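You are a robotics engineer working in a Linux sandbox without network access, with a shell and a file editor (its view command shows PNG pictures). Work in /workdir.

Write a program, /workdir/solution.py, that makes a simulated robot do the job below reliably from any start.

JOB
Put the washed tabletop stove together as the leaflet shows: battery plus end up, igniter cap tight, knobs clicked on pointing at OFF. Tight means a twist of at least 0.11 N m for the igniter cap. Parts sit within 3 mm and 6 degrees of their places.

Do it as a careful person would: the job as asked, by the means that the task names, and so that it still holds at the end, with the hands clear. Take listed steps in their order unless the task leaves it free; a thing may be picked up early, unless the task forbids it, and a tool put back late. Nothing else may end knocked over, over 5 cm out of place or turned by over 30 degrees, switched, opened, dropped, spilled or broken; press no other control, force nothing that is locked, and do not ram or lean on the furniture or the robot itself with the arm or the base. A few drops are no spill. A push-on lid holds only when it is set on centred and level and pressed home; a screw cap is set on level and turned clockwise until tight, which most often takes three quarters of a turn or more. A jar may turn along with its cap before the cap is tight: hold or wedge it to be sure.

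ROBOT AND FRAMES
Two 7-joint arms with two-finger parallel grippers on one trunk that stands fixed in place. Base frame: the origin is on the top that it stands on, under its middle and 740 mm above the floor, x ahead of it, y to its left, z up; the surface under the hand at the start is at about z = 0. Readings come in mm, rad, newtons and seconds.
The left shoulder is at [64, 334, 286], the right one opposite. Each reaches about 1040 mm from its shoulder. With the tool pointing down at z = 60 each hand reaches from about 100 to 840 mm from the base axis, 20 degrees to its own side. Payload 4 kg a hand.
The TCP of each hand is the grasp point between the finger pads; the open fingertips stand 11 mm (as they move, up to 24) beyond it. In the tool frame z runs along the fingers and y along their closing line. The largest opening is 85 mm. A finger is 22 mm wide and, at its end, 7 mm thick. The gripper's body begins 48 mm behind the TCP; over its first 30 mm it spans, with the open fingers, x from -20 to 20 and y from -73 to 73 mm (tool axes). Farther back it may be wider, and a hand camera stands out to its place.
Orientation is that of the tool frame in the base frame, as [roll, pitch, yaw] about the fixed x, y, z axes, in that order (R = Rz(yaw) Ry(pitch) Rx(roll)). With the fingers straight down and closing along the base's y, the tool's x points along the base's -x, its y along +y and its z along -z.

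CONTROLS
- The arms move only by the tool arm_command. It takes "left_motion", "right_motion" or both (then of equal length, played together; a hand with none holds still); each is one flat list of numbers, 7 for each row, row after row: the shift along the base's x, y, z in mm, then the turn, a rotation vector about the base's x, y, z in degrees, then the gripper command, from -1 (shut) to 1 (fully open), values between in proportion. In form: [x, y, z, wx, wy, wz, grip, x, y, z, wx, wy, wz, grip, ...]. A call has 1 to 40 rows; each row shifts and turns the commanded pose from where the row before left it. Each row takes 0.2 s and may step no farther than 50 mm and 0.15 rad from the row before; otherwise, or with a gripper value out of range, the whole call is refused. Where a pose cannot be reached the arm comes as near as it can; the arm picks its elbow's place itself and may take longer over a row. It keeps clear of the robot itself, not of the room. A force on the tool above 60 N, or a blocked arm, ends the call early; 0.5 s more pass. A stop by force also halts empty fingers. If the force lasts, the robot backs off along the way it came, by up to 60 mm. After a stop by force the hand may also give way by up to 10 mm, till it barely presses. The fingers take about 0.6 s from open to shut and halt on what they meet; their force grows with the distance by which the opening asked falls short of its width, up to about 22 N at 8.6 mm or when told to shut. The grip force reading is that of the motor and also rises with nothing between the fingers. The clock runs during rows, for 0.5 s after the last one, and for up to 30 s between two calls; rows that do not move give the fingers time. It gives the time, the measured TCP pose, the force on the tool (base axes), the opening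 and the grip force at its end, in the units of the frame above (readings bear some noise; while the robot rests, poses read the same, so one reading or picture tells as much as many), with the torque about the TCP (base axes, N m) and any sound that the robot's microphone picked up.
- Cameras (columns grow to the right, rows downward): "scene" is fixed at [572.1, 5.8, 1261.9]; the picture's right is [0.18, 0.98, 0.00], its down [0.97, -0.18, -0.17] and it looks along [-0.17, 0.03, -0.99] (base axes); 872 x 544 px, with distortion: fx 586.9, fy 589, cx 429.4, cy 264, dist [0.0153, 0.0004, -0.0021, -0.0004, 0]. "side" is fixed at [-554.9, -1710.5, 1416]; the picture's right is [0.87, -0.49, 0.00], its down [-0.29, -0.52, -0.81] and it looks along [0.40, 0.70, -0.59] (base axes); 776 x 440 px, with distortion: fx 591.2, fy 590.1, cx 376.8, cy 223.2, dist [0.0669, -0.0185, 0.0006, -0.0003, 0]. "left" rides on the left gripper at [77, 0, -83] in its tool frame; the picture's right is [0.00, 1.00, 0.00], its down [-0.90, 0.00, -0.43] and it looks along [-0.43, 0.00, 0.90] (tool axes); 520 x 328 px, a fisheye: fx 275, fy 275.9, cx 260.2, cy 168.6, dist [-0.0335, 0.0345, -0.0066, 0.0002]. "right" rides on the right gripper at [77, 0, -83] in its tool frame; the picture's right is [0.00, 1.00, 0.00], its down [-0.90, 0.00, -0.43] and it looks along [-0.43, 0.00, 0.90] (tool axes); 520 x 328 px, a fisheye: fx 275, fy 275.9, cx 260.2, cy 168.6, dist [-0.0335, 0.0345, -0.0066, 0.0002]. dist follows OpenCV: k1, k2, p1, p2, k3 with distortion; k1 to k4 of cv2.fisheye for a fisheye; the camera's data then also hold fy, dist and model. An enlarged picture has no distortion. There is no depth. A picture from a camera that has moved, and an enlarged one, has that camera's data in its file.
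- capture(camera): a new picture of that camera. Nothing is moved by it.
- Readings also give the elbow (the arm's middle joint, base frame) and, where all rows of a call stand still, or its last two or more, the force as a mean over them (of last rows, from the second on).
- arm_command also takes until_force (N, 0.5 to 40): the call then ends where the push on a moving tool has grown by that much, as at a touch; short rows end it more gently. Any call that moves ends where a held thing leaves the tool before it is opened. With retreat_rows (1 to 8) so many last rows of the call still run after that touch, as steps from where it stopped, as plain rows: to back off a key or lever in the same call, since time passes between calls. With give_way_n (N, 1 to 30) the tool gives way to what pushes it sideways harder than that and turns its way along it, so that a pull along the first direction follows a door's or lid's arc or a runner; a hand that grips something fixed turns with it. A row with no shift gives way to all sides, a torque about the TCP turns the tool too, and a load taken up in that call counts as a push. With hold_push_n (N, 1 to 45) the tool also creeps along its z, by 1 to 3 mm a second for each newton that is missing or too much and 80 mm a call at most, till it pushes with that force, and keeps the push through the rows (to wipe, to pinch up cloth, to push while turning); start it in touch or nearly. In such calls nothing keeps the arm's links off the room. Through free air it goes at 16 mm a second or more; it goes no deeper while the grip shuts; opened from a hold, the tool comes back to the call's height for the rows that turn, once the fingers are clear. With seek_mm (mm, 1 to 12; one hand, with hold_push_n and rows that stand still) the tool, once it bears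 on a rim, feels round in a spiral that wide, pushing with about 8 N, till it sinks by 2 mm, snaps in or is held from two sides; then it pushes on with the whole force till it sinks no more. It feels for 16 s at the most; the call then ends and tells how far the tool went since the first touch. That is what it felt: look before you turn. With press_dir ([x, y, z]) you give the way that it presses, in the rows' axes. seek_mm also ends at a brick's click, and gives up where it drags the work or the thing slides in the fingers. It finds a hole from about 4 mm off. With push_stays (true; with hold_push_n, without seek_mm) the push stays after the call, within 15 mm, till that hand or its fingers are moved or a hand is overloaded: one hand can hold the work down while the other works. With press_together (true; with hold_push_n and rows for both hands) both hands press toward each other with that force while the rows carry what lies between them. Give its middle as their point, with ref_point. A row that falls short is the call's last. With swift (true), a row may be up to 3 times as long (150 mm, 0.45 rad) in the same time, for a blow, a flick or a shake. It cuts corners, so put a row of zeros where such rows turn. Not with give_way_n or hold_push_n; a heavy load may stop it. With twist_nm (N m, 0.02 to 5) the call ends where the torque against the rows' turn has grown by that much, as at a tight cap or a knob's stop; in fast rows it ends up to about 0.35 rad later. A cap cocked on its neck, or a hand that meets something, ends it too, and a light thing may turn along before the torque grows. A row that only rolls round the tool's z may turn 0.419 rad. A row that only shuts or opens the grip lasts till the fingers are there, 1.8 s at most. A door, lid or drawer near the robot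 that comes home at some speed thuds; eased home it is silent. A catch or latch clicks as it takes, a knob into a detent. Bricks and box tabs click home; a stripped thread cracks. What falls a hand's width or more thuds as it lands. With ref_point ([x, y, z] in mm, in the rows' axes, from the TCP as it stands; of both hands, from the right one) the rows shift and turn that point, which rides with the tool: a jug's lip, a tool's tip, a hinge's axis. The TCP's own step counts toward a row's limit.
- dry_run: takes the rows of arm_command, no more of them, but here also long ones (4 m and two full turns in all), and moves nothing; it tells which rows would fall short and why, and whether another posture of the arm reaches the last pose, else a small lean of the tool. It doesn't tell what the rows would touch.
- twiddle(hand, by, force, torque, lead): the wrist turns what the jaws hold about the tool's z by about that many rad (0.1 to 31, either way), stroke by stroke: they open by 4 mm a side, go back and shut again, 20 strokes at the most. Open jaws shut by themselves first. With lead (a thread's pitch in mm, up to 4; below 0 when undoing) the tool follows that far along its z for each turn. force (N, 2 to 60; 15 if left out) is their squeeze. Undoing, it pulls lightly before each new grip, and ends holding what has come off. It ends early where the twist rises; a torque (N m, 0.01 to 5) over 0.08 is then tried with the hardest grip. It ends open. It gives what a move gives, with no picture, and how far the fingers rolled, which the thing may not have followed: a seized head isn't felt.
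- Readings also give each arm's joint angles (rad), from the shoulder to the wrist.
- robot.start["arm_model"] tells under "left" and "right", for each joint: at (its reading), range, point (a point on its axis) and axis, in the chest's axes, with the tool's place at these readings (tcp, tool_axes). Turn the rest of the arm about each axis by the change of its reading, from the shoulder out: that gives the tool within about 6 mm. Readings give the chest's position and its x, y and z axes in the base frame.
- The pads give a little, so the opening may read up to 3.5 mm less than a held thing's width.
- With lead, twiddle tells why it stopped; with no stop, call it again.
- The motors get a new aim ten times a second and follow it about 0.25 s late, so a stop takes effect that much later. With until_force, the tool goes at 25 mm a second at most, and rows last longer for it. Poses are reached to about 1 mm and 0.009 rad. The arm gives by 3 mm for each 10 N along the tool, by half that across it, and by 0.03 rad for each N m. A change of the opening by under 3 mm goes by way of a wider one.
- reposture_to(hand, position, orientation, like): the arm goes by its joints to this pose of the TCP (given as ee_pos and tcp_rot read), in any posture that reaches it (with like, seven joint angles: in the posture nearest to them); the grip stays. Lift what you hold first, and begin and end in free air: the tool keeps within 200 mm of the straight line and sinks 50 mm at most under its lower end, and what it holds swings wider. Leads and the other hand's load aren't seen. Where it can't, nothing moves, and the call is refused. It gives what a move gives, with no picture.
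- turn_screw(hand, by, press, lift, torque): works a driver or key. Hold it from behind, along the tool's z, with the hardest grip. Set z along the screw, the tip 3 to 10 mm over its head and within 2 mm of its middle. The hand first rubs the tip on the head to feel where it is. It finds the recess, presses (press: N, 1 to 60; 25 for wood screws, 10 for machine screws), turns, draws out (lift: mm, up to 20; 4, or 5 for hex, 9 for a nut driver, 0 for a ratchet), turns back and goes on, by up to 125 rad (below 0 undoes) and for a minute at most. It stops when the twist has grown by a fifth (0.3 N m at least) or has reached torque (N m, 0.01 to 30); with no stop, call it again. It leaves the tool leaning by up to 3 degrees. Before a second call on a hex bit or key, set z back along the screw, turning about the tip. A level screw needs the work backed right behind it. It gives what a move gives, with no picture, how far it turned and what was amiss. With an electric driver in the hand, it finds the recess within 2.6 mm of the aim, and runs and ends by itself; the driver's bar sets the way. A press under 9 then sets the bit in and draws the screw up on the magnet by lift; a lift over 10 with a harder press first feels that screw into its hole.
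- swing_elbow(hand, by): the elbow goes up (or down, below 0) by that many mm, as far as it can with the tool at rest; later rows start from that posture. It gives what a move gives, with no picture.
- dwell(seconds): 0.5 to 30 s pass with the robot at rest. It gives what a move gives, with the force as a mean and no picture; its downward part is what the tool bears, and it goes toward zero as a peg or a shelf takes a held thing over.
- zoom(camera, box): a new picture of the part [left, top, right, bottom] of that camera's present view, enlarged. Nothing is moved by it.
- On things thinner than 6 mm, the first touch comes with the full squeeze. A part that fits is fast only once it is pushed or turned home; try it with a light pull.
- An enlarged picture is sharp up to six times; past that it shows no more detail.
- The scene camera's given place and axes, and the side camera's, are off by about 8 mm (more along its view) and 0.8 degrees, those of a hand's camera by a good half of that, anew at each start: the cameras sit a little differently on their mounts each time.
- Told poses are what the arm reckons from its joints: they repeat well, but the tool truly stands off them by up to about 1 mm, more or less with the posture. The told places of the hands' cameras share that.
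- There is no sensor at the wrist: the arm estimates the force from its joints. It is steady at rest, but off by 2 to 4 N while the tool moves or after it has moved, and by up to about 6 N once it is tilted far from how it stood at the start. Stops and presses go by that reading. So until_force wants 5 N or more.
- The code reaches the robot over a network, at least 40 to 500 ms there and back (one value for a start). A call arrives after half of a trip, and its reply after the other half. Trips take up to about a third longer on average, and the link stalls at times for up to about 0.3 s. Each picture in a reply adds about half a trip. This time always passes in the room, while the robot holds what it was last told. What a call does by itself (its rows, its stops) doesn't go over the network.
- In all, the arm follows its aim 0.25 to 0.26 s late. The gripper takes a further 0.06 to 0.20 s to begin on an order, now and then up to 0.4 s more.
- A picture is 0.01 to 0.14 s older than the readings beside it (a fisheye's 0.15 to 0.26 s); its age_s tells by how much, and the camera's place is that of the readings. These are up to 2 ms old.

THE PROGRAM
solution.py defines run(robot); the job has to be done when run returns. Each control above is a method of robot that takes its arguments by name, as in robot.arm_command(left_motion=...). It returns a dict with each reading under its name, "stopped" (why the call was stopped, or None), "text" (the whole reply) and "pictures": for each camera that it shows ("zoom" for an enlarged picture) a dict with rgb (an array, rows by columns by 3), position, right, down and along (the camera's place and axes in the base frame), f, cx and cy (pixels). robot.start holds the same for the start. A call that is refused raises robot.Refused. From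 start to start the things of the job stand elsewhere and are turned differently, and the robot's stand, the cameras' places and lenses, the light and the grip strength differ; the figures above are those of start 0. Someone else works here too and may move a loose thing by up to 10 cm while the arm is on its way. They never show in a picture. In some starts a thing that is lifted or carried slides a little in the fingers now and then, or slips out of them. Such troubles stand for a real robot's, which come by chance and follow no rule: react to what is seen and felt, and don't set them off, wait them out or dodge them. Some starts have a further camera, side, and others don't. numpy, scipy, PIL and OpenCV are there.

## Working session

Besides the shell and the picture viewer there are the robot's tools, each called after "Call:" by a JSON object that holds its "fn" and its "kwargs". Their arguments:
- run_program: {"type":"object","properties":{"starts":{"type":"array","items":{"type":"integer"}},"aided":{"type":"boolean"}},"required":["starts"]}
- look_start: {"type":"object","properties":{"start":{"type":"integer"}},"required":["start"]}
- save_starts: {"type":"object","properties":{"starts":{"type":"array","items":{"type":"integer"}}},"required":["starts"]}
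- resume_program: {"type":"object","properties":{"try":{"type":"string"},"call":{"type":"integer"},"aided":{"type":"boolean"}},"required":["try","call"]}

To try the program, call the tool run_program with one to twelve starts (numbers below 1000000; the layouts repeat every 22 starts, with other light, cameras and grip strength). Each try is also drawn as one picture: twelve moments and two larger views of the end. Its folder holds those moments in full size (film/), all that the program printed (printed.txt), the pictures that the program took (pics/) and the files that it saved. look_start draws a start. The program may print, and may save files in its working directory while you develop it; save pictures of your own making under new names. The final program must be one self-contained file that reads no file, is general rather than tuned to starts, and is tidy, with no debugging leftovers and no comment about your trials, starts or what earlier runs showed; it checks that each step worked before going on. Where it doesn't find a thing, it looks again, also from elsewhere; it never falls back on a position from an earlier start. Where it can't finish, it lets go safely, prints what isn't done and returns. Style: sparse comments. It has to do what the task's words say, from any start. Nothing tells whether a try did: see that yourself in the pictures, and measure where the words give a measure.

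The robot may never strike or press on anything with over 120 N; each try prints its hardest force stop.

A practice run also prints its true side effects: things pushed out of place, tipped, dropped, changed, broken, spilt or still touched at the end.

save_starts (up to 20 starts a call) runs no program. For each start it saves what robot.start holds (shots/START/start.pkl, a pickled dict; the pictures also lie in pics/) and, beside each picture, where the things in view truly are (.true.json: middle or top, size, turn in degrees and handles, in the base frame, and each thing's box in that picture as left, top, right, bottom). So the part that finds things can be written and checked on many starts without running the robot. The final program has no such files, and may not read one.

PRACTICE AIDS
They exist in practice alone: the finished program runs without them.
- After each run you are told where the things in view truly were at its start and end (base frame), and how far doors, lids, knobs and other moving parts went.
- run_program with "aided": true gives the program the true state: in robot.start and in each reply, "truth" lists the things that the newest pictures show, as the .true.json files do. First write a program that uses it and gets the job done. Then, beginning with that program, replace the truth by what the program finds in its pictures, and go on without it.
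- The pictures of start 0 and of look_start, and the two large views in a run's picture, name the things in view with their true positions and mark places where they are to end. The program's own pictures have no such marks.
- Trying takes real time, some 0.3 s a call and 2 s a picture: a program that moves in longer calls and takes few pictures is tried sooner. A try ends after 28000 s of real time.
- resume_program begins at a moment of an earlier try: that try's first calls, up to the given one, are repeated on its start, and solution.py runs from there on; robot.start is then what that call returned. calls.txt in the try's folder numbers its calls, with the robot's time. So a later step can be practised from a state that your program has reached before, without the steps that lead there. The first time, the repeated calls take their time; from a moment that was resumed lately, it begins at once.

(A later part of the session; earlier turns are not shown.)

Call:
{"fn": "run_program", "kwargs": {"starts": [89,197,119,104,145,156,168,191], "aided": true}}

```text
start 89: the program ran to its end; ended at 765 s after 369 calls; force stops 0; side effects: none; picture: runs/034_start89/film.png
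truly, at the start (base frame, mm): tabletop stove middle [359.0, 222.0, 46.0], turned -86.0 degrees; drip pan middle [239.0, 715.0, 8.0], turned 88.0 degrees; burner head middle [119.0, 126.0, 13.0], turned -26.0 degrees; flame ring middle [78.0, -83.0, 7.0], turned 160.0 degrees; burner cap middle [319.0, -98.0, 6.0], turned 111.0 degrees; pan support middle [74.0, 583.0, 30.0], turned 1.0 degrees; knob bezel middle [143.0, -182.0, 5.0], turned 115.0 degrees; drip pan middle [413.0, 726.0, 8.0], turned -126.0 degrees; burner head middle [124.0, 29.0, 13.0], turned 113.0 degrees; flame ring middle [15.0, -194.0, 7.0], turned -77.0 degrees; burner cap middle [430.0, -124.0, 6.0], turned 37.0 degrees; pan support middle [405.0, 543.0, 30.0], turned 8.0 degrees; knob bezel middle [214.0, -212.0, 5.0], turned 89.0 degrees; wok ring middle [580.0, -148.0, 20.0], turned 99.0 degrees; battery middle [475.0, -281.0, 25.0], turned -103.0 degrees; stove knob middle [292.0, -242.0, 14.0], turned -111.0 degrees
truly, at the end (base frame, mm): tabletop stove middle [359.0, 222.0, 46.0], turned -86.0 degrees; drip pan middle [397.0, 119.0, 76.0], turned 1.0 degrees; burner head middle [383.0, 329.0, 86.0], turned -86.0 degrees; flame ring middle [382.0, 328.0, 100.0], turned -134.0 degrees; burner cap middle [382.0, 327.0, 106.0], turned 175.0 degrees; pan support middle [382.0, 329.0, 98.0], turned -176.0 degrees; knob bezel middle [276.0, 111.0, 73.0], turned 27.0 degrees; drip pan middle [383.0, 327.0, 76.0], turned -167.0 degrees; burner head middle [397.0, 119.0, 86.0], turned -86.0 degrees; flame ring middle [396.0, 119.0, 100.0], turned -89.0 degrees; burner cap middle [396.0, 119.0, 106.0], turned 56.0 degrees; pan support middle [397.0, 119.0, 98.0], turned -86.0 degrees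; knob bezel middle [263.0, 320.0, 73.0], turned 108.0 degrees; wok ring middle [382.0, 329.0, 140.0], turned 4.0 degrees; battery middle [270.0, 215.0, 77.0], turned -53.0 degrees; stove knob middle [276.0, 111.0, 91.0], turned -86.0 degrees
Trying again: stopped in row 9 (left hand): the held thing left the tool; the commanded pose is now the measured one.
Trying again: the fingers missed the pan support.
Trying again: stopped in row 2 (left hand): the held thing left the tool; the commanded pose is now the measured one.
369   764 END cpu 80 pics 84 MB 299

start 197: the program ran to its end; ended at 941 s after 402 calls; force stops 0; side effects: none; picture: runs/034_start197/film.png
truly, at the start (base frame, mm): tabletop stove middle [349.0, 107.0, 46.0], turned -84.0 degrees; drip pan middle [143.0, 618.0, 8.0], turned -140.0 degrees; burner head middle [152.0, -380.0, 13.0], turned 94.0 degrees; flame ring middle [119.0, 156.0, 7.0], turned -167.0 degrees; burner cap middle [450.0, -180.0, 6.0], turned -81.0 degrees; pan support middle [229.0, 437.0, 30.0], turned 178.0 degrees; knob bezel middle [212.0, -464.0, 5.0], turned -94.0 degrees; drip pan middle [445.0, 654.0, 8.0], turned -17.0 degrees; burner head middle [53.0, -124.0, 13.0], turned -68.0 degrees; flame ring middle [181.0, -263.0, 7.0], turned 180.0 degrees; burner cap middle [364.0, -168.0, 6.0], turned 163.0 degrees; pan support middle [492.0, 460.0, 30.0], turned 57.0 degrees; knob bezel middle [478.0, -292.0, 5.0], turned -164.0 degrees; wok ring middle [621.0, -288.0, 20.0], turned 78.0 degrees; battery middle [355.0, -271.0, 25.0], turned 132.0 degrees; stove knob middle [314.0, -325.0, 14.0], turned 75.0 degrees
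truly, at the end (base frame, mm): tabletop stove middle [349.0, 107.0, 46.0], turned -84.0 degrees; drip pan middle [368.0, 214.0, 76.0], turned -105.0 degrees; burner head middle [390.0, 6.0, 86.0], turned -83.0 degrees; flame ring middle [368.0, 214.0, 100.0], turned -130.0 degrees; burner cap middle [389.0, 5.0, 106.0], turned -45.0 degrees; pan support middle [368.0, 214.0, 98.0], turned 96.0 degrees; knob bezel middle [271.0, -7.0, 73.0], turned 2.0 degrees; drip pan middle [389.0, 5.0, 76.0], turned -101.0 degrees; burner head middle [368.0, 214.0, 86.0], turned -84.0 degrees; flame ring middle [390.0, 6.0, 100.0], turned 140.0 degrees; burner cap middle [368.0, 214.0, 106.0], turned -161.0 degrees; pan support middle [390.0, 5.0, 98.0], turned 6.0 degrees; knob bezel middle [249.0, 202.0, 73.0], turned -106.0 degrees; wok ring middle [369.0, 214.0, 140.0], turned -174.0 degrees; battery middle [260.0, 98.0, 77.0], turned -177.0 degrees; stove knob middle [248.0, 202.0, 91.0], turned -84.0 degrees
Trying again: the burner cap is no longer where it was.
Trying again: the burner cap is no longer where it was.
Trying again: the burner cap is no longer where it was.
402   941 END cpu 146 pics 97 MB 300

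start 119: the program ran to its end; ended at 709 s after 338 calls; force stops 0; side effects: none; picture: runs/034_start119/film.png
truly, at the start (base frame, mm): tabletop stove middle [294.0, 122.0, 46.0], turned -92.0 degrees; drip pan middle [166.0, 618.0, 8.0], turned -10.0 degrees; burner head middle [90.0, -105.0, 13.0], turned -17.0 degrees; flame ring middle [330.0, -156.0, 7.0], turned -107.0 degrees; burner cap middle [432.0, -149.0, 6.0], turned 140.0 degrees; pan support middle [184.0, 447.0, 30.0], turned -92.0 degrees; knob bezel middle [273.0, -424.0, 5.0], turned -73.0 degrees; drip pan middle [404.0, 621.0, 8.0], turned -156.0 degrees; burner head middle [210.0, -170.0, 13.0], turned 78.0 degrees; flame ring middle [219.0, -265.0, 7.0], turned -93.0 degrees; burner cap middle [443.0, -242.0, 6.0], turned -92.0 degrees; pan support middle [427.0, 431.0, 30.0], turned -173.0 degrees; knob bezel middle [38.0, -206.0, 5.0], turned -55.0 degrees; wok ring middle [577.0, -245.0, 20.0], turned -174.0 degrees; battery middle [399.0, -303.0, 25.0], turned -130.0 degrees; stove knob middle [294.0, -258.0, 14.0], turned -51.0 degrees
truly, at the end (base frame, mm): tabletop stove middle [294.0, 122.0, 46.0], turned -92.0 degrees; drip pan middle [328.0, 226.0, 76.0], turned -70.0 degrees; burner head middle [328.0, 226.0, 86.0], turned -92.0 degrees; flame ring middle [328.0, 225.0, 100.0], turned -64.0 degrees; burner cap middle [328.0, 225.0, 106.0], turned 153.0 degrees; pan support middle [329.0, 226.0, 98.0], turned 177.0 degrees; knob bezel middle [209.0, 231.0, 73.0], turned -15.0 degrees; drip pan middle [320.0, 17.0, 76.0], turned 111.0 degrees; burner head middle [320.0, 17.0, 86.0], turned -92.0 degrees; flame ring middle [320.0, 18.0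, 100.0], turned -49.0 degrees; burner cap middle [321.0, 17.0, 106.0], turned -49.0 degrees; pan support middle [320.0, 16.0, 98.0], turned 88.0 degrees; knob bezel middle [201.0, 21.0, 73.0], turned -147.0 degrees; wok ring middle [329.0, 226.0, 140.0], turned -92.0 degrees; battery middle [204.0, 126.0, 77.0], turned -59.0 degrees; stove knob middle [200.0, 21.0, 91.0], turned -92.0 degrees
338   709 END cpu 77 pics 81 MB 282

start 104: the program ran to its end; ended at 662 s after 169 calls; force stops 0; side effects: none; picture: runs/034_start104/film.png
truly, at the start (base frame, mm): tabletop stove middle [343.0, 207.0, 46.0], turned -88.0 degrees; drip pan middle [270.0, 722.0, 8.0], turned 6.0 degrees; burner head middle [81.0, 133.0, 13.0], turned 104.0 degrees; flame ring middle [125.0, -76.0, 7.0], turned -86.0 degrees; burner cap middle [295.0, -89.0, 6.0], turned -66.0 degrees; pan support middle [230.0, 533.0, 30.0], turned -173.0 degrees; knob bezel middle [525.0, -244.0, 5.0], turned -171.0 degrees; drip pan middle [477.0, 735.0, 8.0], turned 97.0 degrees; burner head middle [203.0, -174.0, 13.0], turned -107.0 degrees; flame ring middle [184.0, -372.0, 7.0], turned -139.0 degrees; burner cap middle [381.0, -149.0, 6.0], turned -117.0 degrees; pan support middle [507.0, 542.0, 30.0], turned -71.0 degrees; knob bezel middle [97.0, -157.0, 5.0], turned -35.0 degrees; wok ring middle [563.0, -112.0, 20.0], turned -63.0 degrees; battery middle [447.0, -287.0, 25.0], turned 130.0 degrees; stove knob middle [296.0, -254.0, 14.0], turned 17.0 degrees
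truly, at the end (base frame, mm): tabletop stove middle [343.0, 207.0, 46.0], turned -88.0 degrees; drip pan middle [368.0, 314.0, 76.0], turned -49.0 degrees; burner head middle [368.0, 314.0, 86.0], turned -87.0 degrees; flame ring middle [125.0, -76.0, 7.0], turned -86.0 degrees; burner cap middle [145.0, 74.0, 6.0], turned -39.0 degrees; pan support middle [230.0, 533.0, 30.0], turned -173.0 degrees; knob bezel middle [525.0, -244.0, 5.0], turned -171.0 degrees; drip pan middle [378.0, 104.0, 76.0], turned 28.0 degrees; burner head middle [348.0, -23.0, 25.0], turned 153.0 degrees; flame ring middle [184.0, -372.0, 7.0], turned -139.0 degrees; burner cap middle [381.0, -149.0, 6.0], turned -117.0 degrees; pan support middle [507.0, 542.0, 30.0], turned -71.0 degrees; knob bezel middle [97.0, -157.0, 5.0], turned -35.0 degrees; wok ring middle [563.0, -112.0, 20.0], turned -63.0 degrees; battery middle [447.0, -287.0, 25.0], turned 130.0 degrees; stove knob middle [296.0, -254.0, 14.0], turned 17.0 degrees
Trying again: stopped in row 10 (left hand): the held thing left the tool; the commanded pose is now the measured one.
Trying again: the burner head is no longer where it was.
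Trying again: no hand can get at the burner head.
Trying again: no hand can get at the burner head.
Trying again: no hand can get at the burner head.
Trying again: no hand can get at the burner head.
Trying again: no hand can get at the burner head.
Trying again: no hand can get at the burner head.
Trying again: no hand can get at the burner head.
Giving up: the burner head could not be fitted. Not fitted: burner head, flame ring, flame ring, burner cap, burner cap, pan support, pan support, wok ring, battery, igniter cap, bezel, bezel, knob, knob.
169   662 END cpu 348 pics 49 MB 266

start 145: the program ran to its end; ended at 717 s after 323 calls; force stops 0; side effects: none; picture: runs/034_start145/film.png
truly, at the start (base frame, mm): tabletop stove middle [355.0, 211.0, 46.0], turned -90.0 degrees; drip pan middle [178.0, 743.0, 8.0], turned -18.0 degrees; burner head middle [13.0, -150.0, 13.0], turned 47.0 degrees; flame ring middle [174.0, -64.0, 7.0], turned -18.0 degrees; burner cap middle [332.0, -69.0, 6.0], turned -88.0 degrees; pan support middle [223.0, 566.0, 30.0], turned -98.0 degrees; knob bezel middle [259.0, -67.0, 5.0], turned 107.0 degrees; drip pan middle [504.0, 737.0, 8.0], turned 169.0 degrees; burner head middle [451.0, -361.0, 13.0], turned -163.0 degrees; flame ring middle [88.0, 175.0, 7.0], turned -38.0 degrees; burner cap middle [433.0, -63.0, 6.0], turned -66.0 degrees; pan support middle [475.0, 559.0, 30.0], turned 164.0 degrees; knob bezel middle [580.0, -207.0, 5.0], turned -90.0 degrees; wok ring middle [554.0, -83.0, 20.0], turned 91.0 degrees; battery middle [416.0, -179.0, 25.0], turned 130.0 degrees; stove knob middle [296.0, -159.0, 14.0], turned -152.0 degrees
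truly, at the end (base frame, mm): tabletop stove middle [355.0, 211.0, 46.0], turned -90.0 degrees; drip pan middle [385.0, 316.0, 76.0], turned -78.0 degrees; burner head middle [385.0, 316.0, 86.0], turned -90.0 degrees; flame ring middle [385.0, 316.0, 100.0], turned 57.0 degrees; burner cap middle [386.0, 105.0, 106.0], turned -57.0 degrees; pan support middle [385.0, 316.0, 98.0], turned 180.0 degrees; knob bezel middle [265.0, 315.0, 73.0], turned 136.0 degrees; drip pan middle [385.0, 106.0, 76.0], turned 94.0 degrees; burner head middle [386.0, 105.0, 86.0], turned -90.0 degrees; flame ring middle [387.0, 105.0, 100.0], turned 38.0 degrees; burner cap middle [384.0, 315.0, 106.0], turned -22.0 degrees; pan support middle [384.0, 108.0, 98.0], turned 90.0 degrees; knob bezel middle [266.0, 105.0, 73.0], turned -53.0 degrees; wok ring middle [386.0, 315.0, 140.0], turned -90.0 degrees; battery middle [265.0, 211.0, 77.0], turned 174.0 degrees; stove knob middle [265.0, 315.0, 91.0], turned -89.0 degrees
323   717 END cpu 63 pics 66 MB 289

start 156: the program ran to its end; ended at 645 s after 316 calls; force stops 0; side effects: none; picture: runs/034_start156/film.png
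truly, at the start (base frame, mm): tabletop stove middle [281.0, 23.0, 46.0], turned -85.0 degrees; drip pan middle [161.0, 509.0, 8.0], turned 90.0 degrees; burner head middle [303.0, -373.0, 13.0], turned 112.0 degrees; flame ring middle [555.0, -316.0, 7.0], turned 130.0 degrees; burner cap middle [267.0, -263.0, 6.0], turned -89.0 degrees; pan support middle [218.0, 337.0, 30.0], turned -84.0 degrees; knob bezel middle [101.0, -457.0, 5.0], turned 111.0 degrees; drip pan middle [355.0, 525.0, 8.0], turned -4.0 degrees; burner head middle [501.0, -229.0, 13.0], turned -85.0 degrees; flame ring middle [175.0, -246.0, 7.0], turned -58.0 degrees; burner cap middle [406.0, -275.0, 6.0], turned -109.0 degrees; pan support middle [438.0, 347.0, 30.0], turned -102.0 degrees; knob bezel middle [202.0, -519.0, 5.0], turned 21.0 degrees; wok ring middle [583.0, -462.0, 20.0], turned 147.0 degrees; battery middle [403.0, -474.0, 29.0], turned -97.0 degrees; stove knob middle [387.0, -364.0, 14.0], turned 73.0 degrees
truly, at the end (base frame, mm): tabletop stove middle [281.0, 23.0, 46.0], turned -85.0 degrees; drip pan middle [302.0, 131.0, 76.0], turned 8.0 degrees; burner head middle [320.0, -78.0, 86.0], turned -85.0 degrees; flame ring middle [302.0, 131.0, 100.0], turned -165.0 degrees; burner cap middle [321.0, -78.0, 106.0], turned -54.0 degrees; pan support middle [303.0, 130.0, 98.0], turned -85.0 degrees; knob bezel middle [200.0, -89.0, 73.0], turned -110.0 degrees; drip pan middle [320.0, -78.0, 76.0], turned -165.0 degrees; burner head middle [302.0, 130.0, 86.0], turned -85.0 degrees; flame ring middle [321.0, -78.0, 100.0], turned -158.0 degrees; burner cap middle [302.0, 131.0, 106.0], turned -60.0 degrees; pan support middle [321.0, -79.0, 98.0], turned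 -175.0 degrees; knob bezel middle [182.0, 120.0, 73.0], turned -170.0 degrees; wok ring middle [303.0, 131.0, 140.0], turned -175.0 degrees; battery middle [192.0, 16.0, 77.0], turned -17.0 degrees; stove knob middle [182.0, 120.0, 91.0], turned -84.0 degrees
316   645 END cpu 59 pics 65 MB 266

start 168: the program ran to its end; ended at 1133 s after 230 calls; force stops 0; side effects: none; picture: runs/034_start168/film.png
truly, at the start (base frame, mm): tabletop stove middle [328.0, 195.0, 46.0], turned -89.0 degrees; drip pan middle [119.0, 694.0, 8.0], turned 47.0 degrees; burner head middle [122.0, 176.0, 13.0], turned -164.0 degrees; flame ring middle [286.0, -289.0, 7.0], turned -104.0 degrees; burner cap middle [401.0, -60.0, 6.0], turned -91.0 degrees; pan support middle [197.0, 507.0, 30.0], turned -179.0 degrees; knob bezel middle [489.0, -264.0, 5.0], turned -178.0 degrees; drip pan middle [450.0, 716.0, 8.0], turned 177.0 degrees; burner head middle [113.0, 84.0, 13.0], turned 60.0 degrees; flame ring middle [271.0, -104.0, 7.0], turned -110.0 degrees; burner cap middle [383.0, -147.0, 6.0], turned -119.0 degrees; pan support middle [412.0, 535.0, 30.0], turned -80.0 degrees; knob bezel middle [36.0, -111.0, 5.0], turned -89.0 degrees; wok ring middle [572.0, -119.0, 20.0], turned 144.0 degrees; battery middle [387.0, -273.0, 7.0], turned 27.0 degrees; stove knob middle [145.0, -216.0, 14.0], turned 174.0 degrees
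truly, at the end (base frame, mm): tabletop stove middle [328.0, 195.0, 46.0], turned -89.0 degrees; drip pan middle [357.0, 302.0, 76.0], turned -30.0 degrees; burner head middle [356.0, 300.0, 86.0], turned -86.0 degrees; flame ring middle [360.0, 91.0, 100.0], turned -58.0 degrees; burner cap middle [534.0, 567.0, 26.0], turned 44.0 degrees; pan support middle [197.0, 507.0, 30.0], turned -179.0 degrees; knob bezel middle [489.0, -264.0, 5.0], turned -178.0 degrees; drip pan middle [361.0, 91.0, 76.0], turned 103.0 degrees; burner head middle [360.0, 91.0, 86.0], turned -89.0 degrees; flame ring middle [734.0, 665.0, 21.0], turned 146.0 degrees; burner cap middle [361.0, 91.0, 106.0], turned -88.0 degrees; pan support middle [423.0, 410.0, 70.0], turned -109.0 degrees; knob bezel middle [36.0, -111.0, 5.0], turned -89.0 degrees; wok ring middle [572.0, -119.0, 20.0], turned 144.0 degrees; battery middle [387.0, -273.0, 7.0], turned 27.0 degrees; stove knob middle [145.0, -216.0, 14.0], turned 174.0 degrees
Trying again: stopped in row 16 (left hand): the held thing left the tool; the commanded pose is now the measured one.
Giving up: a pan support is not to be seen. Not fitted: pan support, pan support, wok ring, battery, igniter cap, bezel, bezel, knob, knob.
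230  1133 END cpu 773 pics 91 MB 321

start 191: the program ran to its end; ended at 841 s after 379 calls; force stops 0; side effects: none; picture: runs/034_start191/film.png
truly, at the start (base frame, mm): tabletop stove middle [336.0, 215.0, 46.0], turned -89.0 degrees; drip pan middle [184.0, 714.0, 8.0], turned -40.0 degrees; burner head middle [277.0, -87.0, 13.0], turned 177.0 degrees; flame ring middle [288.0, -186.0, 7.0], turned -101.0 degrees; burner cap middle [420.0, -45.0, 6.0], turned -83.0 degrees; pan support middle [262.0, 531.0, 30.0], turned -98.0 degrees; knob bezel middle [453.0, -240.0, 5.0], turned -96.0 degrees; drip pan middle [598.0, 717.0, 8.0], turned -98.0 degrees; burner head middle [193.0, -67.0, 13.0], turned 26.0 degrees; flame ring middle [522.0, -317.0, 7.0], turned -31.0 degrees; burner cap middle [462.0, -150.0, 6.0], turned -91.0 degrees; pan support middle [517.0, 554.0, 30.0], turned -2.0 degrees; knob bezel middle [279.0, -347.0, 5.0], turned -99.0 degrees; wok ring middle [575.0, -110.0, 20.0], turned 95.0 degrees; battery middle [368.0, -116.0, 25.0], turned 73.0 degrees; stove knob middle [156.0, -241.0, 14.0], turned 120.0 degrees
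truly, at the end (base frame, mm): tabletop stove middle [336.0, 215.0, 46.0], turned -89.0 degrees; drip pan middle [368.0, 111.0, 76.0], turned -129.0 degrees; burner head middle [365.0, 320.0, 86.0], turned -90.0 degrees; flame ring middle [365.0, 320.0, 100.0], turned -40.0 degrees; burner cap middle [365.0, 320.0, 106.0], turned -22.0 degrees; pan support middle [365.0, 320.0, 98.0], turned -178.0 degrees; knob bezel middle [245.0, 319.0, 73.0], turned -66.0 degrees; drip pan middle [366.0, 320.0, 76.0], turned -53.0 degrees; burner head middle [369.0, 111.0, 86.0], turned -89.0 degrees; flame ring middle [369.0, 111.0, 100.0], turned 30.0 degrees; burner cap middle [369.0, 110.0, 106.0], turned -59.0 degrees; pan support middle [369.0, 110.0, 98.0], turned -88.0 degrees; knob bezel middle [248.0, 109.0, 73.0], turned -38.0 degrees; wok ring middle [365.0, 320.0, 140.0], turned 1.0 degrees; battery middle [247.0, 213.0, 77.0], turned 120.0 degrees; stove knob middle [245.0, 318.0, 91.0], turned -89.0 degrees
Trying again: the pan support is no longer where it was.
379   841 END cpu 75 pics 80 MB 301
```

View /workdir/runs/034_start168/film.png

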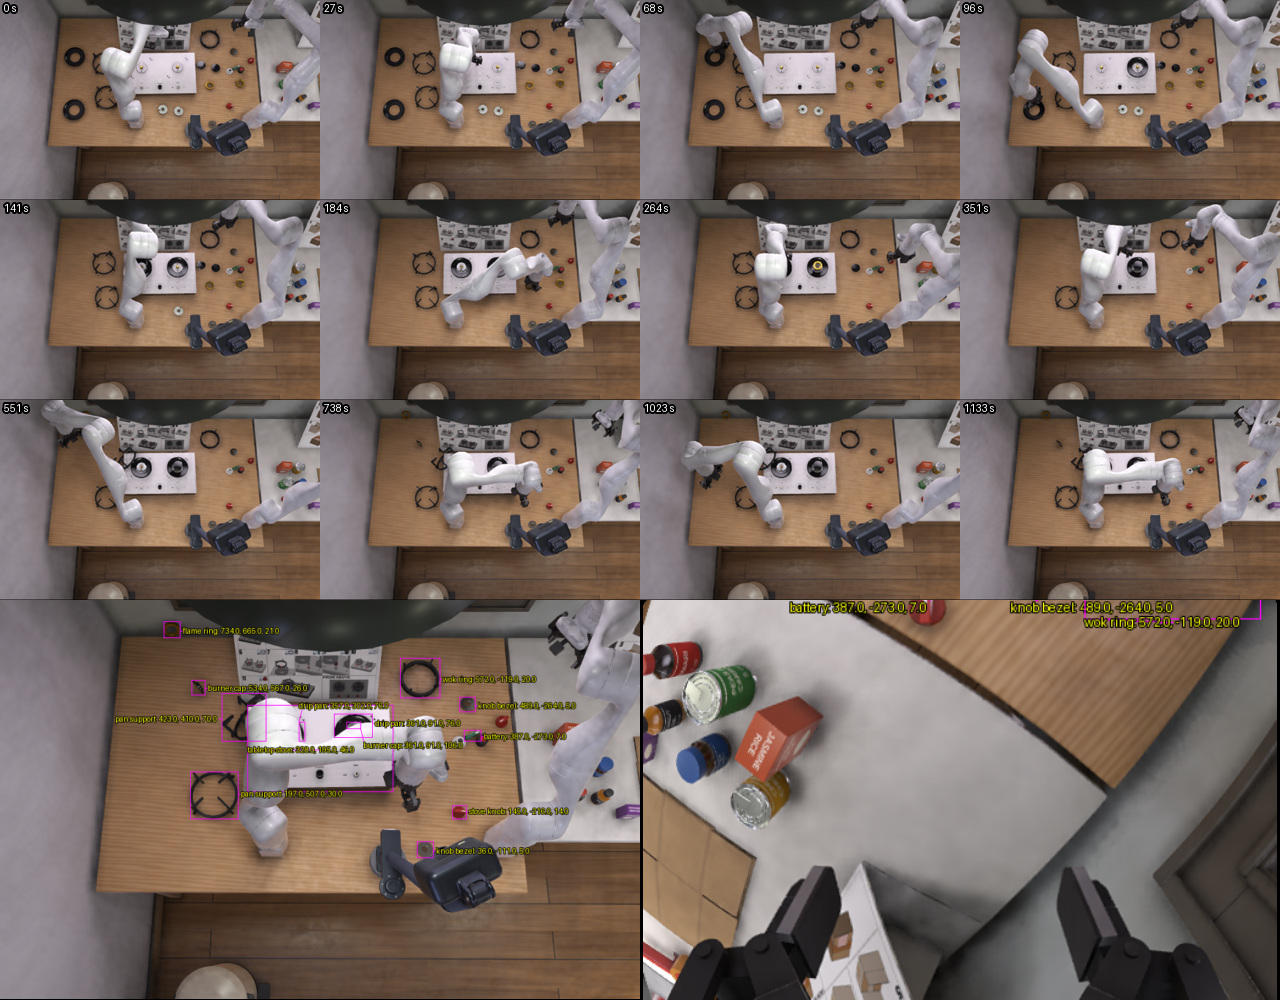

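```bash
cd /workdir; cat dev/p5_job.py
```

```text
# ---------------------------------------------------------------- the job

Part = namedtuple('Part', 'width spare tip period entry')
Grasp = namedtuple('Grasp', 'tool width opening cost')
Plan = namedtuple('Plan', 'cost arm part grasp goal aside', defaults=[()])
Hold = namedtuple('Hold', 'arm part grip')

# Width between the pads, spare opening, height of the fingertips, turn that changes nothing, way down onto the seat.
PARTS = {
    'drip pan': Part(5, 12, 6, 0, 26), 'burner head': Part(52, 12, 7, 360, 20), 'flame ring': Part(50, 12, 2.5, 0, 7),
    'burner cap': Part(52, 12, 3, 0, 8), 'pan support': Part(6, 14, 48, 90, 48), 'wok ring': Part(9, 14, 5, 90, 10),
    'battery': Part(14, 16, 36, 0, 38), 'igniter cap': Part(32, 12, 11, 0, 18), 'bezel': Part(46, 12, 2, 0, 20),
    'knob': Part(9, 14, 15, 360, 12),
}
STEPS = [(kind, shift(*spot, z)) for kind, spots, z in (
    ('drip pan', BURNERS[::-1], DECK), ('burner head', BURNERS, 73), ('flame ring', BURNERS, 93),
    ('burner cap', BURNERS, 100), ('pan support', BURNERS[::-1], DECK), ('wok ring', BURNERS[:1], 120),
    ('battery', [TUBE], 52), ('igniter cap', [TUBE], 79.4), ('bezel', STEMS, DECK), ('knob', STEMS, 77.5),
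) for spot in spots]
HOVER = 65
THREAD_PITCH, THREAD_LENGTH, TIGHT = 2, 6, 0.11


def grip_frames(kind):
    """Where on an upright part the fingers can close; x points to the camera's side."""
    if kind == 'drip pan':
        return [turn('z', a) @ shift(60) @ turn('z', side) for a in range(0, 360, 20) for side in (90, -90)]
    if kind == 'wok ring':
        return [turn('z', a + b) @ shift(56) @ turn('z', side) for a in AXES for b in (-22, 22) for side in (90, -90)]
    if kind == 'pan support':
        return [turn('z', a) @ shift(43) @ turn('z', side) for a in DIAGONALS for side in (0, 180)]
    if kind == 'knob':
        return [turn('z', a) for a in (90, -90)]
    return [turn('z', a) for a in range(0, 360, 15) if kind != 'burner head' or abs(wrap(a, 180)) > 35]


def grasps(part):
    """Tool poses in the part's frame. The hand may lean about its closing line."""
    rule, upright = PARTS[part.kind], part.pose[2, 2] > 0.5 or part.kind not in ROLLERS
    if upright or part.pose[2, 2] < -0.8:
        flip = shift() if upright else shift(z=part.shape.height) @ DOWN
        width, frames = rule.width, [flip @ frame @ shift(z=rule.tip) for frame in grip_frames(part.kind)]
    else:
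        radius, length = part.shape.tubes[0, [3, 5]]
        foot = shift(*carried(part.pose, [0, 0, max(17, 0.72 * length)])) @ shift(z=-0.78 * radius)
        frames = [inv(part.pose) @ foot @ turn('z', bearing(part.pose[:3, 2]) + a) for a in (0, 180)]
        width = round(2 * radius)
    leans = (0, 12, -12, 22, -22, 32, -32, 42, -42) if upright else (0, 45, -45, 55, -35, 62)
    options = []
    for lean, spare in product(leans, (rule.spare, 5)):
        corner = -8 * np.clip(lean / 35, -1, 1)
        hand = (shift(z=3 + (8 - abs(corner)) * np.sin(np.radians(abs(lean)))) @ turn('y', -lean) @ DOWN
                @ shift(-corner, 0, 3 - tip_length(width)))
        cost = abs(lean) / 35 + (rule.spare - spare) / 16
        options += [Grasp(frame @ hand, width, width + spare, cost + 3 * abs((part.pose @ frame)[2, 1]))
                    for frame in frames]
    return options


def alike(pose, period):
    return [pose @ turn('z', a) for a in range(0, 360, period or 15)]


def nearest_alike(pose, period, reference):
    angle = step_between(shift(), inv(pose) @ reference)[5]
    return pose @ turn('z', angle - wrap(angle, period) if period else angle)


class Job(Workplace):
    def __init__(self, robot):
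        super().__init__(robot)
        self.plan, self.held, self.source, self.failed = None, None, None, []

    def effort(self, arm, tool, opening, part):
        """How awkward it is to have the hand there and to leave upwards; infinite where it cannot be."""
        strain = max(arm.strain(tool), arm.strain(shift(z=0.7 * HOVER) @ tool))
        if strain > 1:
            return np.inf
        q, balls = arm.posture(tool), carried(tool, hand_balls(opening))
        body = np.vstack([balls[balls[:, 3] > 14] + [0, 0, z, 2] for z in (0, 30, 60)])
        gap = min(self.room.gap(np.vstack([balls, body]), [part]), (body[:, 2] - body[:, 3]).min())
        if min(gap, (balls[:, 2] - balls[:, 3]).min() + 0.5) < 0:
            return np.inf
        leeway = self.room.gap(np.vstack([arm.link_balls(q), body]), among=self.room.tall_things(arm)) - 8
        if leeway < 0:
            return np.inf
        return (strain ** 2 + 1.5 * ramp(gap, 6, 0) ** 2 + ramp(leeway, 30, 0) ** 2 + 0.04 * abs(q[6])
                + 0.8 * ramp(-arm.side * tool[1, 3], 60, 360))

    def plans(self, part, goals, upright=False):
        """Ways to bring the part to one of the goals (pose, cost), the easiest first."""
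        known, plans = {}, []

        def effort(arm, tool, opening):
            key = arm, opening, np.round(tool + 0.0013, 2).tobytes()
            if key not in known:
                known[key] = self.effort(arm, tool, opening, part)
            return known[key]

        for arm, grasp in product(self.calibrated, sorted(grasps(part), key=lambda g: g.cost)):
            if len(plans) > 12 and grasp.cost > min(plan.cost for plan in plans) + 0.3:
                continue
            cost = grasp.cost + effort(arm, part.pose @ grasp.tool, grasp.opening) + 0.3 * sum(
                old.arm is arm and norm(step_between(old.grasp.tool, grasp.tool)) < 25 for old in self.failed)
            if cost < np.inf:
                ends = [(extra + effort(arm, goal @ grasp.tool, grasp.width + 6), goal) for goal, extra in goals
                        if tilt_of(goal @ grasp.tool) > (175 if upright else 133)]
                plans += [Plan(cost + extra, arm, part, grasp, goal)
                          for extra, goal in sorted(ends, key=lambda end: end[0])[:2] if extra < np.inf]
        return sorted(plans, key=lambda plan: plan.cost)

    def rehearsed(self, plans):
        """The first plan with free ways to the part and on to its goal, and room for the other arm."""
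        for plan in plans[:40]:
            arm, part, rule = plan.arm, plan.part, PARTS[plan.part.kind]
            start, end = part.pose @ plan.grasp.tool, plan.goal @ plan.grasp.tool
            balls = np.vstack([hand_balls(plan.grasp.width), load_balls(part.shape, inv(plan.grasp.tool))])
            carry = plan_route(self.room, arm, arm.posture(start), start, shift(z=rule.entry + 15) @ end, balls, [part])
            fetch = carry and plan_route(self.room, arm, arm.joints, arm.tool, self.raised(arm, start, HOVER),
                                         hand_balls(plan.grasp.opening + 1))
            aside = fetch and self.parking(
                self.other(arm), np.vstack([fetch.swept, carry.swept, arm.balls(arm.posture(end))]))
            if aside is not None:
                return plan._replace(aside=aside)
        return None

    def seat_plans(self, part, seat):
        goals = [(goal, 0) for goal in alike(self.stove.pose @ seat, PARTS[part.kind].period)]
        if part.kind == 'battery':
            goals = [(shift(z=z) @ goal, z / 30) for goal, _ in goals for z in (6, 13, 20)]
        if part.kind == 'igniter cap':
            goals = [(shift(z=THREAD_LENGTH) @ goal, 0) for goal, _ in goals]
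        return self.plans(part, goals, upright=part.kind in ('knob', 'igniter cap'))

    def free_spots(self, part):
        """Roomy places on the table, within the area where the parts were found."""
        room = np.min([t.distance(CELLS + [0, 0, z]) for z in (0, 60, 150) for t in
                       (self.room.mast, self.room.pillars, *self.room.things)], 0) - part.shape.reach
        inside = np.array([cv2.pointPolygonTest(self.area, (x, y), True) for x, y, _ in CELLS])
        reach = np.min([abs(norm(CELLS[:, :2] - arm.shoulder[:2], axis=1) - 420) for arm in self.calibrated], 0)
        cost = ramp(room, 50, 15) + reach / 150 + abs(CELLS[:, 1]) / 400
        spots, tried = [], [plan.goal for plan in self.failed[-3:]]
        for i in np.argsort(cost):
            spot = shift(*CELLS[i, :2])
            if room[i] > 15 and inside[i] > 10 and all(apart(spot, other) > 80 for other in spots + tried):
                spots.append(spot)
        return spots[:6]

    def stand_plan(self, part, seat=None):
        """A way to stand the part somewhere roomy; with a seat, so that it can be taken again for it."""
        for spot in self.free_spots(part):
            goals = [(goal, 0) for goal in alike(spot, 30)]
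            if seat is not None:
                turns = goals if PARTS[part.kind].period == 360 else goals[:1]
                onward = [self.seat_plans(Thing(part.kind, goal), seat)[:1] for goal, _ in turns]
                goals = [(goal, plans[0].cost) for (goal, _), plans in zip(goals, onward * 12) if plans]
            plan = self.rehearsed(self.plans(part, goals))
            if plan:
                return plan
        return None

    def lay_plan(self, part):
        """A way to lay a toppled part on its side so that it can be stood up from there."""
        roll = turn('z', -bearing(-part.pose[2].round(1)))
        for spot in self.free_spots(part) if part.kind in ROLLERS and part.pose[2, 2] < 0.5 else ():
            upright = [(goal, 0) for goal in alike(spot, 30)]
            sides = [Thing(part.kind, goal @ lying(part.kind) @ roll) for goal, _ in upright]
            goals = [(goal, onward.cost) for side in sides for onward in self.plans(side, upright)[:1]
                     for goal in alike(side.pose, 30)]
            plan = self.rehearsed(self.plans(part, goals))
            if plan:
                return plan
        return None

    def next_move(self, kind, seat):
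        """A plan and whether it ends on the seat; if not, it shifts the part or a neighbour that is in the way."""
        parts = [t for t in self.loose() if t.kind == kind]
        parts = [t for t in parts if t.astray] or parts
        plans = sorted((plan for part in parts for plan in self.seat_plans(part, seat)), key=lambda plan: plan.cost)
        plan = self.rehearsed(plans)
        if plan:
            return plan, True
        for part in parts:
            plan = self.stand_plan(part, seat) or self.stand_plan(part) or self.lay_plan(part)
            for other in sorted(set(self.near(part, 40)) & set(self.loose()), key=lambda t: t.distance(part.middle())):
                plan = plan or self.stand_plan(other)
            if plan:
                return plan, False
        for part in parts:
            self.confirm(part, self.calibrated)
        raise Trouble(f'no hand can get at the {kind}')

    def look_over(self, part, arms):
        """A close view of the part from a new side."""
        above = shift(*part.middle()) @ shift(z=part.shape.height / 2 + HOVER + 15)
        options = [(arm, above @ turn('z', heading_of(arm.tool) + angle) @ shift(aside) @ DOWN)
                   for arm, angle, aside in product(arms, (-80, 80, -45, 45, -125, 125), (0, -40, 40))]
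        efforts = [self.effort(arm, tool, round(arm.width), part) + apart(tool, above) / 200 for arm, tool in options]
        if min(efforts) == np.inf:
            raise Trouble(f'no hand can get over the {part.kind}')
        arm, tool = options[np.argmin(efforts)]
        self.travel(arm, tool)
        return self.cameras[arm].look(surroundings(part, 28))

    def confirm(self, part, arms):
        """Takes a second look at the part, and strikes it off if it isn't there."""
        with suppress(Trouble):
            if self.spot_again(self.look_over(part, arms), part, 22):
                return True
        self.disprove(part)
        return False

    def near(self, part, distance):
        return [t for t in self.room.things if t is not part and t.kind != 'leaflet'
                and t.distance(part.middle()) < part.shape.reach + distance]

    def spot_again(self, view, thing, reach):
        """Updates the thing's pose from a close view; False if it isn't there."""
        others, period = self.near(thing, 150), PARTS[thing.kind].period if thing.kind in PARTS else 0
        if thing.astray:
            foot = thing.hull()[:, 2].min()
            levels = {z for z in (0, DECK, DECK + 4, 10 * round(foot / 10)) if abs(z - foot) < 25}
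            found = [t for z in levels for t in self.find_astray(view, thing.kind, [*thing.middle()[:2], z], reach, thing)]
            found.sort(key=lambda t: -t.score)
        else:
            found = self.find_loose(view, thing.kind, thing.middle(), reach, 1, others, thing.kind in self.dropped)
        if not found or found[0].score < (0.32 if thing.shape.radius > 50 else 0.42) + 0.12 * thing.astray:
            return False
        best, unturned = found[0], Thing(thing.kind, nearest_alike(found[0].pose, 0, thing.pose))
        if period and abs(wrap(yaw_of(best.pose) - yaw_of(thing.pose), period)) > 15:
            fit([view], [unturned], ON_LEVEL, 2.5, others)
            best = unturned if appraise(view, unturned, others) > best.score - 0.015 else best
        thing.pose, thing.score = nearest_alike(best.pose, period, thing.pose), max(thing.score, found[0].score)
        return True

    def raised(self, arm, tool, height):
        """The tool pose as far up, to that height, as the arm has reach and room."""
        poses = [shift(z=z) @ tool for z in np.linspace(0, height, 8)]
        gaps = [self.room.gap(arm.balls(arm.posture(pose)), among=self.room.tall_things(arm)) for pose in poses]
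        free = np.minimum.accumulate(gaps) > min(gaps[0], 6) - 2
        return next((pose for pose, ok in zip(poses[::-1], free[::-1]) if ok and arm.strain(pose) < 1.1), tool)

    def pick(self, plan):
        """Takes the part up; False if it lies so differently that a new plan is needed."""
        arm, part, grasp = plan.arm, plan.part, plan.grasp
        rule, expected = PARTS[part.kind], part.pose
        self.follow(self.other(arm), plan.aside)
        arm.grip(grasp.opening)
        self.travel(arm, self.raised(arm, part.pose @ grasp.tool, HOVER))
        view = self.cameras[arm].look(surroundings(part, 28))
        if not self.spot_again(view, part, 22):
            if self.confirm(part, [arm]):
                return False
            raise Trouble(f'the {part.kind} is no longer where it was')
        for other in self.near(part, 35):
            if other.kind != 'stove' and not other.fitted and view.inside(other.middle()):
                self.spot_again(view, other, 6)
        tool = part.pose @ grasp.tool
        if abs(step_between(expected, part.pose)).max() > 12 or self.effort(arm, tool, grasp.opening, part) == np.inf:
            return False
        entry, closing = max(12, part.shape.height - rule.tip + 8), tool[:3, 1]
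        beside = shift(*(-entry * closing[:2] * closing[2] / (1 - closing[2] ** 2))) @ tool
        arm.move(shift(z=arm.tool[2, 3] - tool[2, 3] - 3) @ beside, mm=20, rest=1)
        arm.descend(shift(z=entry) @ beside, tool)
        if arm.tool[2, 3] > tool[2, 3] + 2.5:
            raise Trouble(f'the fingers met something at the {part.kind}')
        arm.grip(0)
        if not max(0.9, grasp.width - 6) < arm.opening < grasp.width + 3.5:
            arm.grip(grasp.opening)
            raise Trouble(f'the fingers missed the {part.kind}')
        self.held, self.source = Hold(arm, part, inv(arm.tool) @ part.pose), part.pose
        if not part.astray:
            arm.glide(shift(z=24) @ arm.tool, mm=12)
        elif arm.glide(shift(z=rule.entry + 8) @ arm.tool, mm=5, until_force=10):
            self.let_go()
            raise Trouble(f'the {part.kind} does not come free')
        self.check_hold()
        return True

    def check_hold(self):
        arm, part, grip = self.held
        part.pose = arm.tool @ grip
        if arm.opening < max(0.9, self.plan.grasp.width - 12):
            back = self.source[:3, 3] - part.pose[:3, 3]
            part.pose, part.astray, self.held = shift(*(60 * back / max(60, norm(back)))) @ part.pose, True, None
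            raise Trouble(f'the {part.kind} slipped out of the fingers')

    def sight_load(self, view):
        """Measures how the part lies in the fingers. It may have slid, most likely the way that gravity pulled it."""
        arm, part, grip = self.held
        part.pose, up = arm.tool @ grip, (grip @ inv(self.source))[:3, 2]
        pads = arm.tool @ shift(z=tip_length(arm.opening) - 6) @ turn('y', bearing(-up[[2, 0]]))
        edges = moved_edges(inv(part.pose), view.seen_edges([part], []))
        guesses = [(part.pose, (0.7, 0.5, 0.4, 0.5, 0.6, 3))]
        for across, pitches, count in (([0], [0], 1), (np.arange(-12, 12.1, 1.5), range(-24, 25, 3), 3)):
            slid = [pads @ shift(x, 0, z) @ turn('y', pitch) @ inv(pads) @ part.pose
                    for x, z, pitch in product(across, np.arange(-4.5, 14, 1.5), pitches)]
            slid = best_poses(view, slid, edges[::len(edges) // 120 + 1], blur=0.7) if len(edges) else []
            guesses += [(pose, (0.6 * count, 0.5, 1.5, 1, 0.7 * count, 3)) for pose in slid[:4 * count:4]]
        options = []
        for pose, spread in guesses:
            option = Thing(part.kind, pose)
            fit([view], [option], spread, 2.5, frame=pads)
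            option.score = appraise(view, option, paint_weight=0.3)
            slide = step_between(shift(), inv(pads) @ option.pose @ inv(part.pose) @ pads)
            x, _, z, _, pitch, _ = np.maximum(abs(slide) - 0.5, 0)
            options.append((option.score - min(0.3, 0.05 * x + 0.018 * z ** 0.5 + 0.055 * pitch ** 0.5), option))
        best = max(options, key=lambda pair: pair[0])[1]
        if best.score < 0.35:
            raise Trouble(f'the {part.kind} does not lie in the fingers as it should')
        part.pose = best.pose
        self.held = Hold(arm, part, inv(arm.tool) @ part.pose)

    def sight_stove(self, view, part):
        """The stove's pose as this view has it, which cancels the arm's own small error there."""
        group = [Thing(t.kind, t.pose) for t in (self.stove, *(t for t in self.room.things if t.fitted))]
        edges, brass = view.seen_edges(group, [part]), BRASS[view.in_sight(BRASS, [part, *group])]
        if len(edges) > 20:
            shifts = [shift(x, y) for x, y in product(np.arange(-4, 4.1, 0.5), repeat=2)]
            best = best_poses(view, shifts, edges, [('brass', brass)] * (len(brass) > 12))[0]
            group = [Thing(t.kind, best @ t.pose) for t in group]
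            fit([view], group, (1, 1, 0.3, 0.01, 0.01, 0.01), 1, [part])
        return group[0].pose

    def lower(self, tool, entry):
        """Lowers the held part till it bears; gives how far the hand stays above the tool pose."""
        arm = self.held.arm
        above = np.clip(arm.tool[2, 3] - tool[2, 3], entry + 5, entry + 14)
        arm.move(shift(z=above) @ tool, shift(z=entry + 4) @ tool, mm=12, rest=2)
        self.check_hold()
        arm.descend(*(shift(z=z) @ tool for z in ([22, -2] if entry > 40 else [-2])))
        self.check_hold()
        return arm.tool[2, 3] - tool[2, 3]

    def set_down(self, goal, insist=False):
        arm, part, grip = self.held
        self.travel(arm, self.raised(arm, shift(z=25) @ goal @ inv(grip), HOVER - 25), part)
        self.check_hold()
        with suppress(Trouble):
            self.sight_load(self.cameras[arm].look(surroundings(part, 15)))
        tool = goal @ inv(self.held.grip)
        if self.lower(tool, max(20, arm.tool[2, 3] - tool[2, 3] - 4)) > 8 and not insist:
            raise Trouble(f'something lies where the {part.kind} was to be set down')
        self.let_go()
        part.pose, part.astray = goal, False

    def viewpoint(self, goal):
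        """A tool pose over the seat, drawn back if it can be so that a small part doesn't hide its seat."""
        arm, part, grip = self.held
        over = self.raised(arm, shift(z=PARTS[part.kind].entry + 8) @ goal @ inv(grip), 17)
        for distance in (30, 20, 10) if part.shape.radius < 30 else ():
            tool = shift(*carried(turn('z', heading_of(over)), [-distance, 0, 0])) @ over
            route = (arm.strain(tool) < 1.1 and self.room.gap(carried(tool, self.riders(arm, part)), [part]) > 8
                     and self.route(arm, tool, part))
            if route and self.parking(self.other(arm), route.swept) is not None:
                return tool
        return over

    def set_on_seat(self, goal):
        arm, part, _ = self.held
        rule = PARTS[part.kind]
        allowed = 6 if part.kind == 'knob' else 2
        for feeling in (0, 3, 4):
            self.travel(arm, self.viewpoint(goal), part)
            self.check_hold()
            view = self.cameras[arm].look(np.vstack([surroundings(part, 12), surroundings(Thing(part.kind, goal), 22)]))
            self.sight_load(view)
            seen = self.sight_stove(view, part) @ inv(self.stove.pose) @ goal
            tool = nearest_alike(seen, rule.period, part.pose) @ inv(self.held.grip)
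            if self.lower(tool, rule.entry) > allowed and feeling:
                arm.rows([np.zeros(6)] * 3, hold_push_n=9, seek_mm=feeling, press_dir=[0, 0, -1])
                self.check_hold()
            if arm.tool[2, 3] - tool[2, 3] < allowed:
                return
            arm.glide(shift(z=rule.entry + 8) @ tool, mm=8)
            self.check_hold()
        raise Trouble(f'the {part.kind} does not go down onto its seat')

    def let_go(self):
        arm, part, grip = self.held
        part.pose, part.astray, self.held = arm.tool @ grip, True, None
        arm.grip(max(arm.opening, self.plan.grasp.width + 7))
        arm.glide(shift(z=15) @ arm.tool, self.raised(arm, arm.tool, HOVER), mm=25, rest=2)

    def click_on(self, arm):
        """Pushes the knob home till it is heard to snap on, or holds against a light pull."""
        for force in (10, 16, 24):
            heard = arm.readings['heard']
            arm.glide(shift(z=-force * 1.5) @ arm.tool, mm=2, until_force=force)
            if 'snap' in f"{heard} {arm.readings['heard']}":
                return
            home = arm.tool
            arm.glide(shift(z=3) @ home, rest=2)
            if arm.tool[2, 3] < home[2, 3] + 1.2:
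                return
        raise Trouble('the knob does not click on')

    def twist_borne(self, arm):
        """The twist that the cap stands while the pads slide round it, against the reading with open fingers."""
        def twist(degrees):
            arm.roll(degrees)
            return arm.reading('wrist_torque')[2]

        free = [twist(2) for _ in range(6)]
        arm.grip(0)
        borne = [twist(4) for _ in range(9)]
        arm.grip(arm.opening + 12)
        return np.mean(borne[2:]) - np.mean(free)

    def screw_on(self, arm):
        start, last_joint, travel = arm.tool, min(arm.joints[6], 1.9), 0
        for _ in range(5):
            stopped = arm.call('twiddle', hand=arm.name, by=22, force=15, torque=0.2, lead=THREAD_PITCH)
            arm.width = arm.opening
            travel += THREAD_PITCH * arm.readings['fingers rolled'] / (2 * np.pi)
            if stopped and travel > 0.75 * THREAD_LENGTH:
                arm.roll(np.degrees(last_joint - arm.joints[6]))
                arm.glide(pose_of(start[:3, 3] - [0, 0, THREAD_LENGTH], arm.tool[:3, :3]))
                if self.twist_borne(arm) > 1.4 * TIGHT:
                    return
            if travel > 1.6 * THREAD_LENGTH:
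                break
        arm.call('twiddle', hand=arm.name, by=-25, force=20, lead=-THREAD_PITCH)
        arm.grip(0)
        raise Trouble('the igniter cap does not screw down tight')

    def is_seated(self, view, part, seat):
        home = nearest_alike(self.sight_stove(view, part) @ seat, PARTS[part.kind].period, part.pose)
        others, options = self.near(part, 60), [Thing(part.kind, home), Thing(part.kind, part.pose)]
        for option in options:
            fit([view], [option], (1, 1, 1, 1.5, 1.5, 5), 2, others)
            option.score = appraise(view, option, others, paint_weight=0.3)
        best = options[options[1].score > options[0].score + 0.05]
        part.pose = best.pose
        off = step_between(home, best.pose)
        return best.score > 0.4 and norm(off[:3]) < 2.2 and norm(off[3:5]) < 3.5 and (
            abs(off[5]) < 4.5 or not PARTS[part.kind].period)

    def attempt(self, kind, seat):
        """Makes one move towards seating a part of that kind; tells whether one is seated."""
        self.plan, final = self.next_move(kind, seat)
        arm, part = self.plan.arm, self.plan.part
        if not self.pick(self.plan):
            self.failed.append(self.plan)
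            return False
        if not final:
            self.set_down(self.plan.goal)
            return False
        self.set_on_seat(self.plan.goal)
        fasten = {'knob': self.click_on, 'igniter cap': self.screw_on}.get(kind)
        if fasten:
            fasten(arm)
        self.let_go()
        if (self.is_seated(self.cameras[arm].look(surroundings(part, 25)), part, seat)
                or self.is_seated(self.look_over(part, [arm]), part, seat) or fasten):
            part.pose = nearest_alike(self.stove.pose @ seat, PARTS[kind].period, part.pose)
            part.fitted, part.score = True, 9
        return part.fitted

    def recover(self):
        """Brings the hand clear and empty, and looks afresh at what lies under it."""
        arm, part = self.plan.arm, self.plan.part
        if self.held:
            with suppress(Trouble):
                self.check_hold()
        if self.held:
            arm.glide(self.raised(arm, arm.tool, 30), mm=8, until_force=12)
            spot = self.free_spots(part)[0] @ turn('z', yaw_of(part.pose)) if part.astray else self.source
            self.set_down(spot, insist=True)
        arm.glide(self.raised(arm, arm.tool, max(20, 200 - arm.tool[2, 3])), mm=25)
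        arm.width = 85
        arm.rows([np.zeros(6)] * 4)
        if part in self.room.things:
            self.room.things.remove(part)
            if part.astray:
                self.dropped[part.kind] = np.r_[part.middle()[:2], DECK / 2]
        view = self.cameras[arm].zoom((0, 0), self.cameras[arm].size)
        self.doubt(t for t in self.loose() if apart(t.pose, arm.tool) < 170 and view.inside(t.middle())
                   and appraise(view, t, self.near(t, 150)) < 0.4)
        self.take_in(view, 0.6)

    def fit_part(self, kind, seat):
        self.failed, upset = [], False
        for _ in range(12):
            try:
                if upset:
                    self.failed.append(self.plan)
                    self.recover()
                self.plan, upset = None, False
                self.unseen[:] = True
                if not self.survey(lambda: kind not in self.missing()):
                    break
                if self.attempt(kind, seat):
                    return
            except (Trouble, self.robot.Refused) as trouble:
                print(f'Trying again: {trouble}.')
                upset = bool(self.plan)
        raise Trouble(f'a {kind} is not to be seen' if kind in self.missing() else f'the {kind} could not be fitted')

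    def withdraw(self):
        if self.held:
            arm = self.held.arm
            arm.glide(shift(z=25 - arm.tool[2, 3]) @ arm.tool, mm=5, until_force=6)
            self.let_go()
        for arm in self.arms:
            arm.glide(self.raised(arm, arm.tool, max(0, 260 - arm.tool[2, 3])), mm=25)

    def work(self):
        steps = list(STEPS)
        try:
            self.find_everything()
            while steps:
                self.fit_part(*steps[0])
                steps.pop(0)
        except (Trouble, self.robot.Refused) as trouble:
            print(f'Giving up: {trouble}. Not fitted: {", ".join(kind for kind, _ in steps)}.')
        self.withdraw()


def run(robot):
    Job(robot).work()
```

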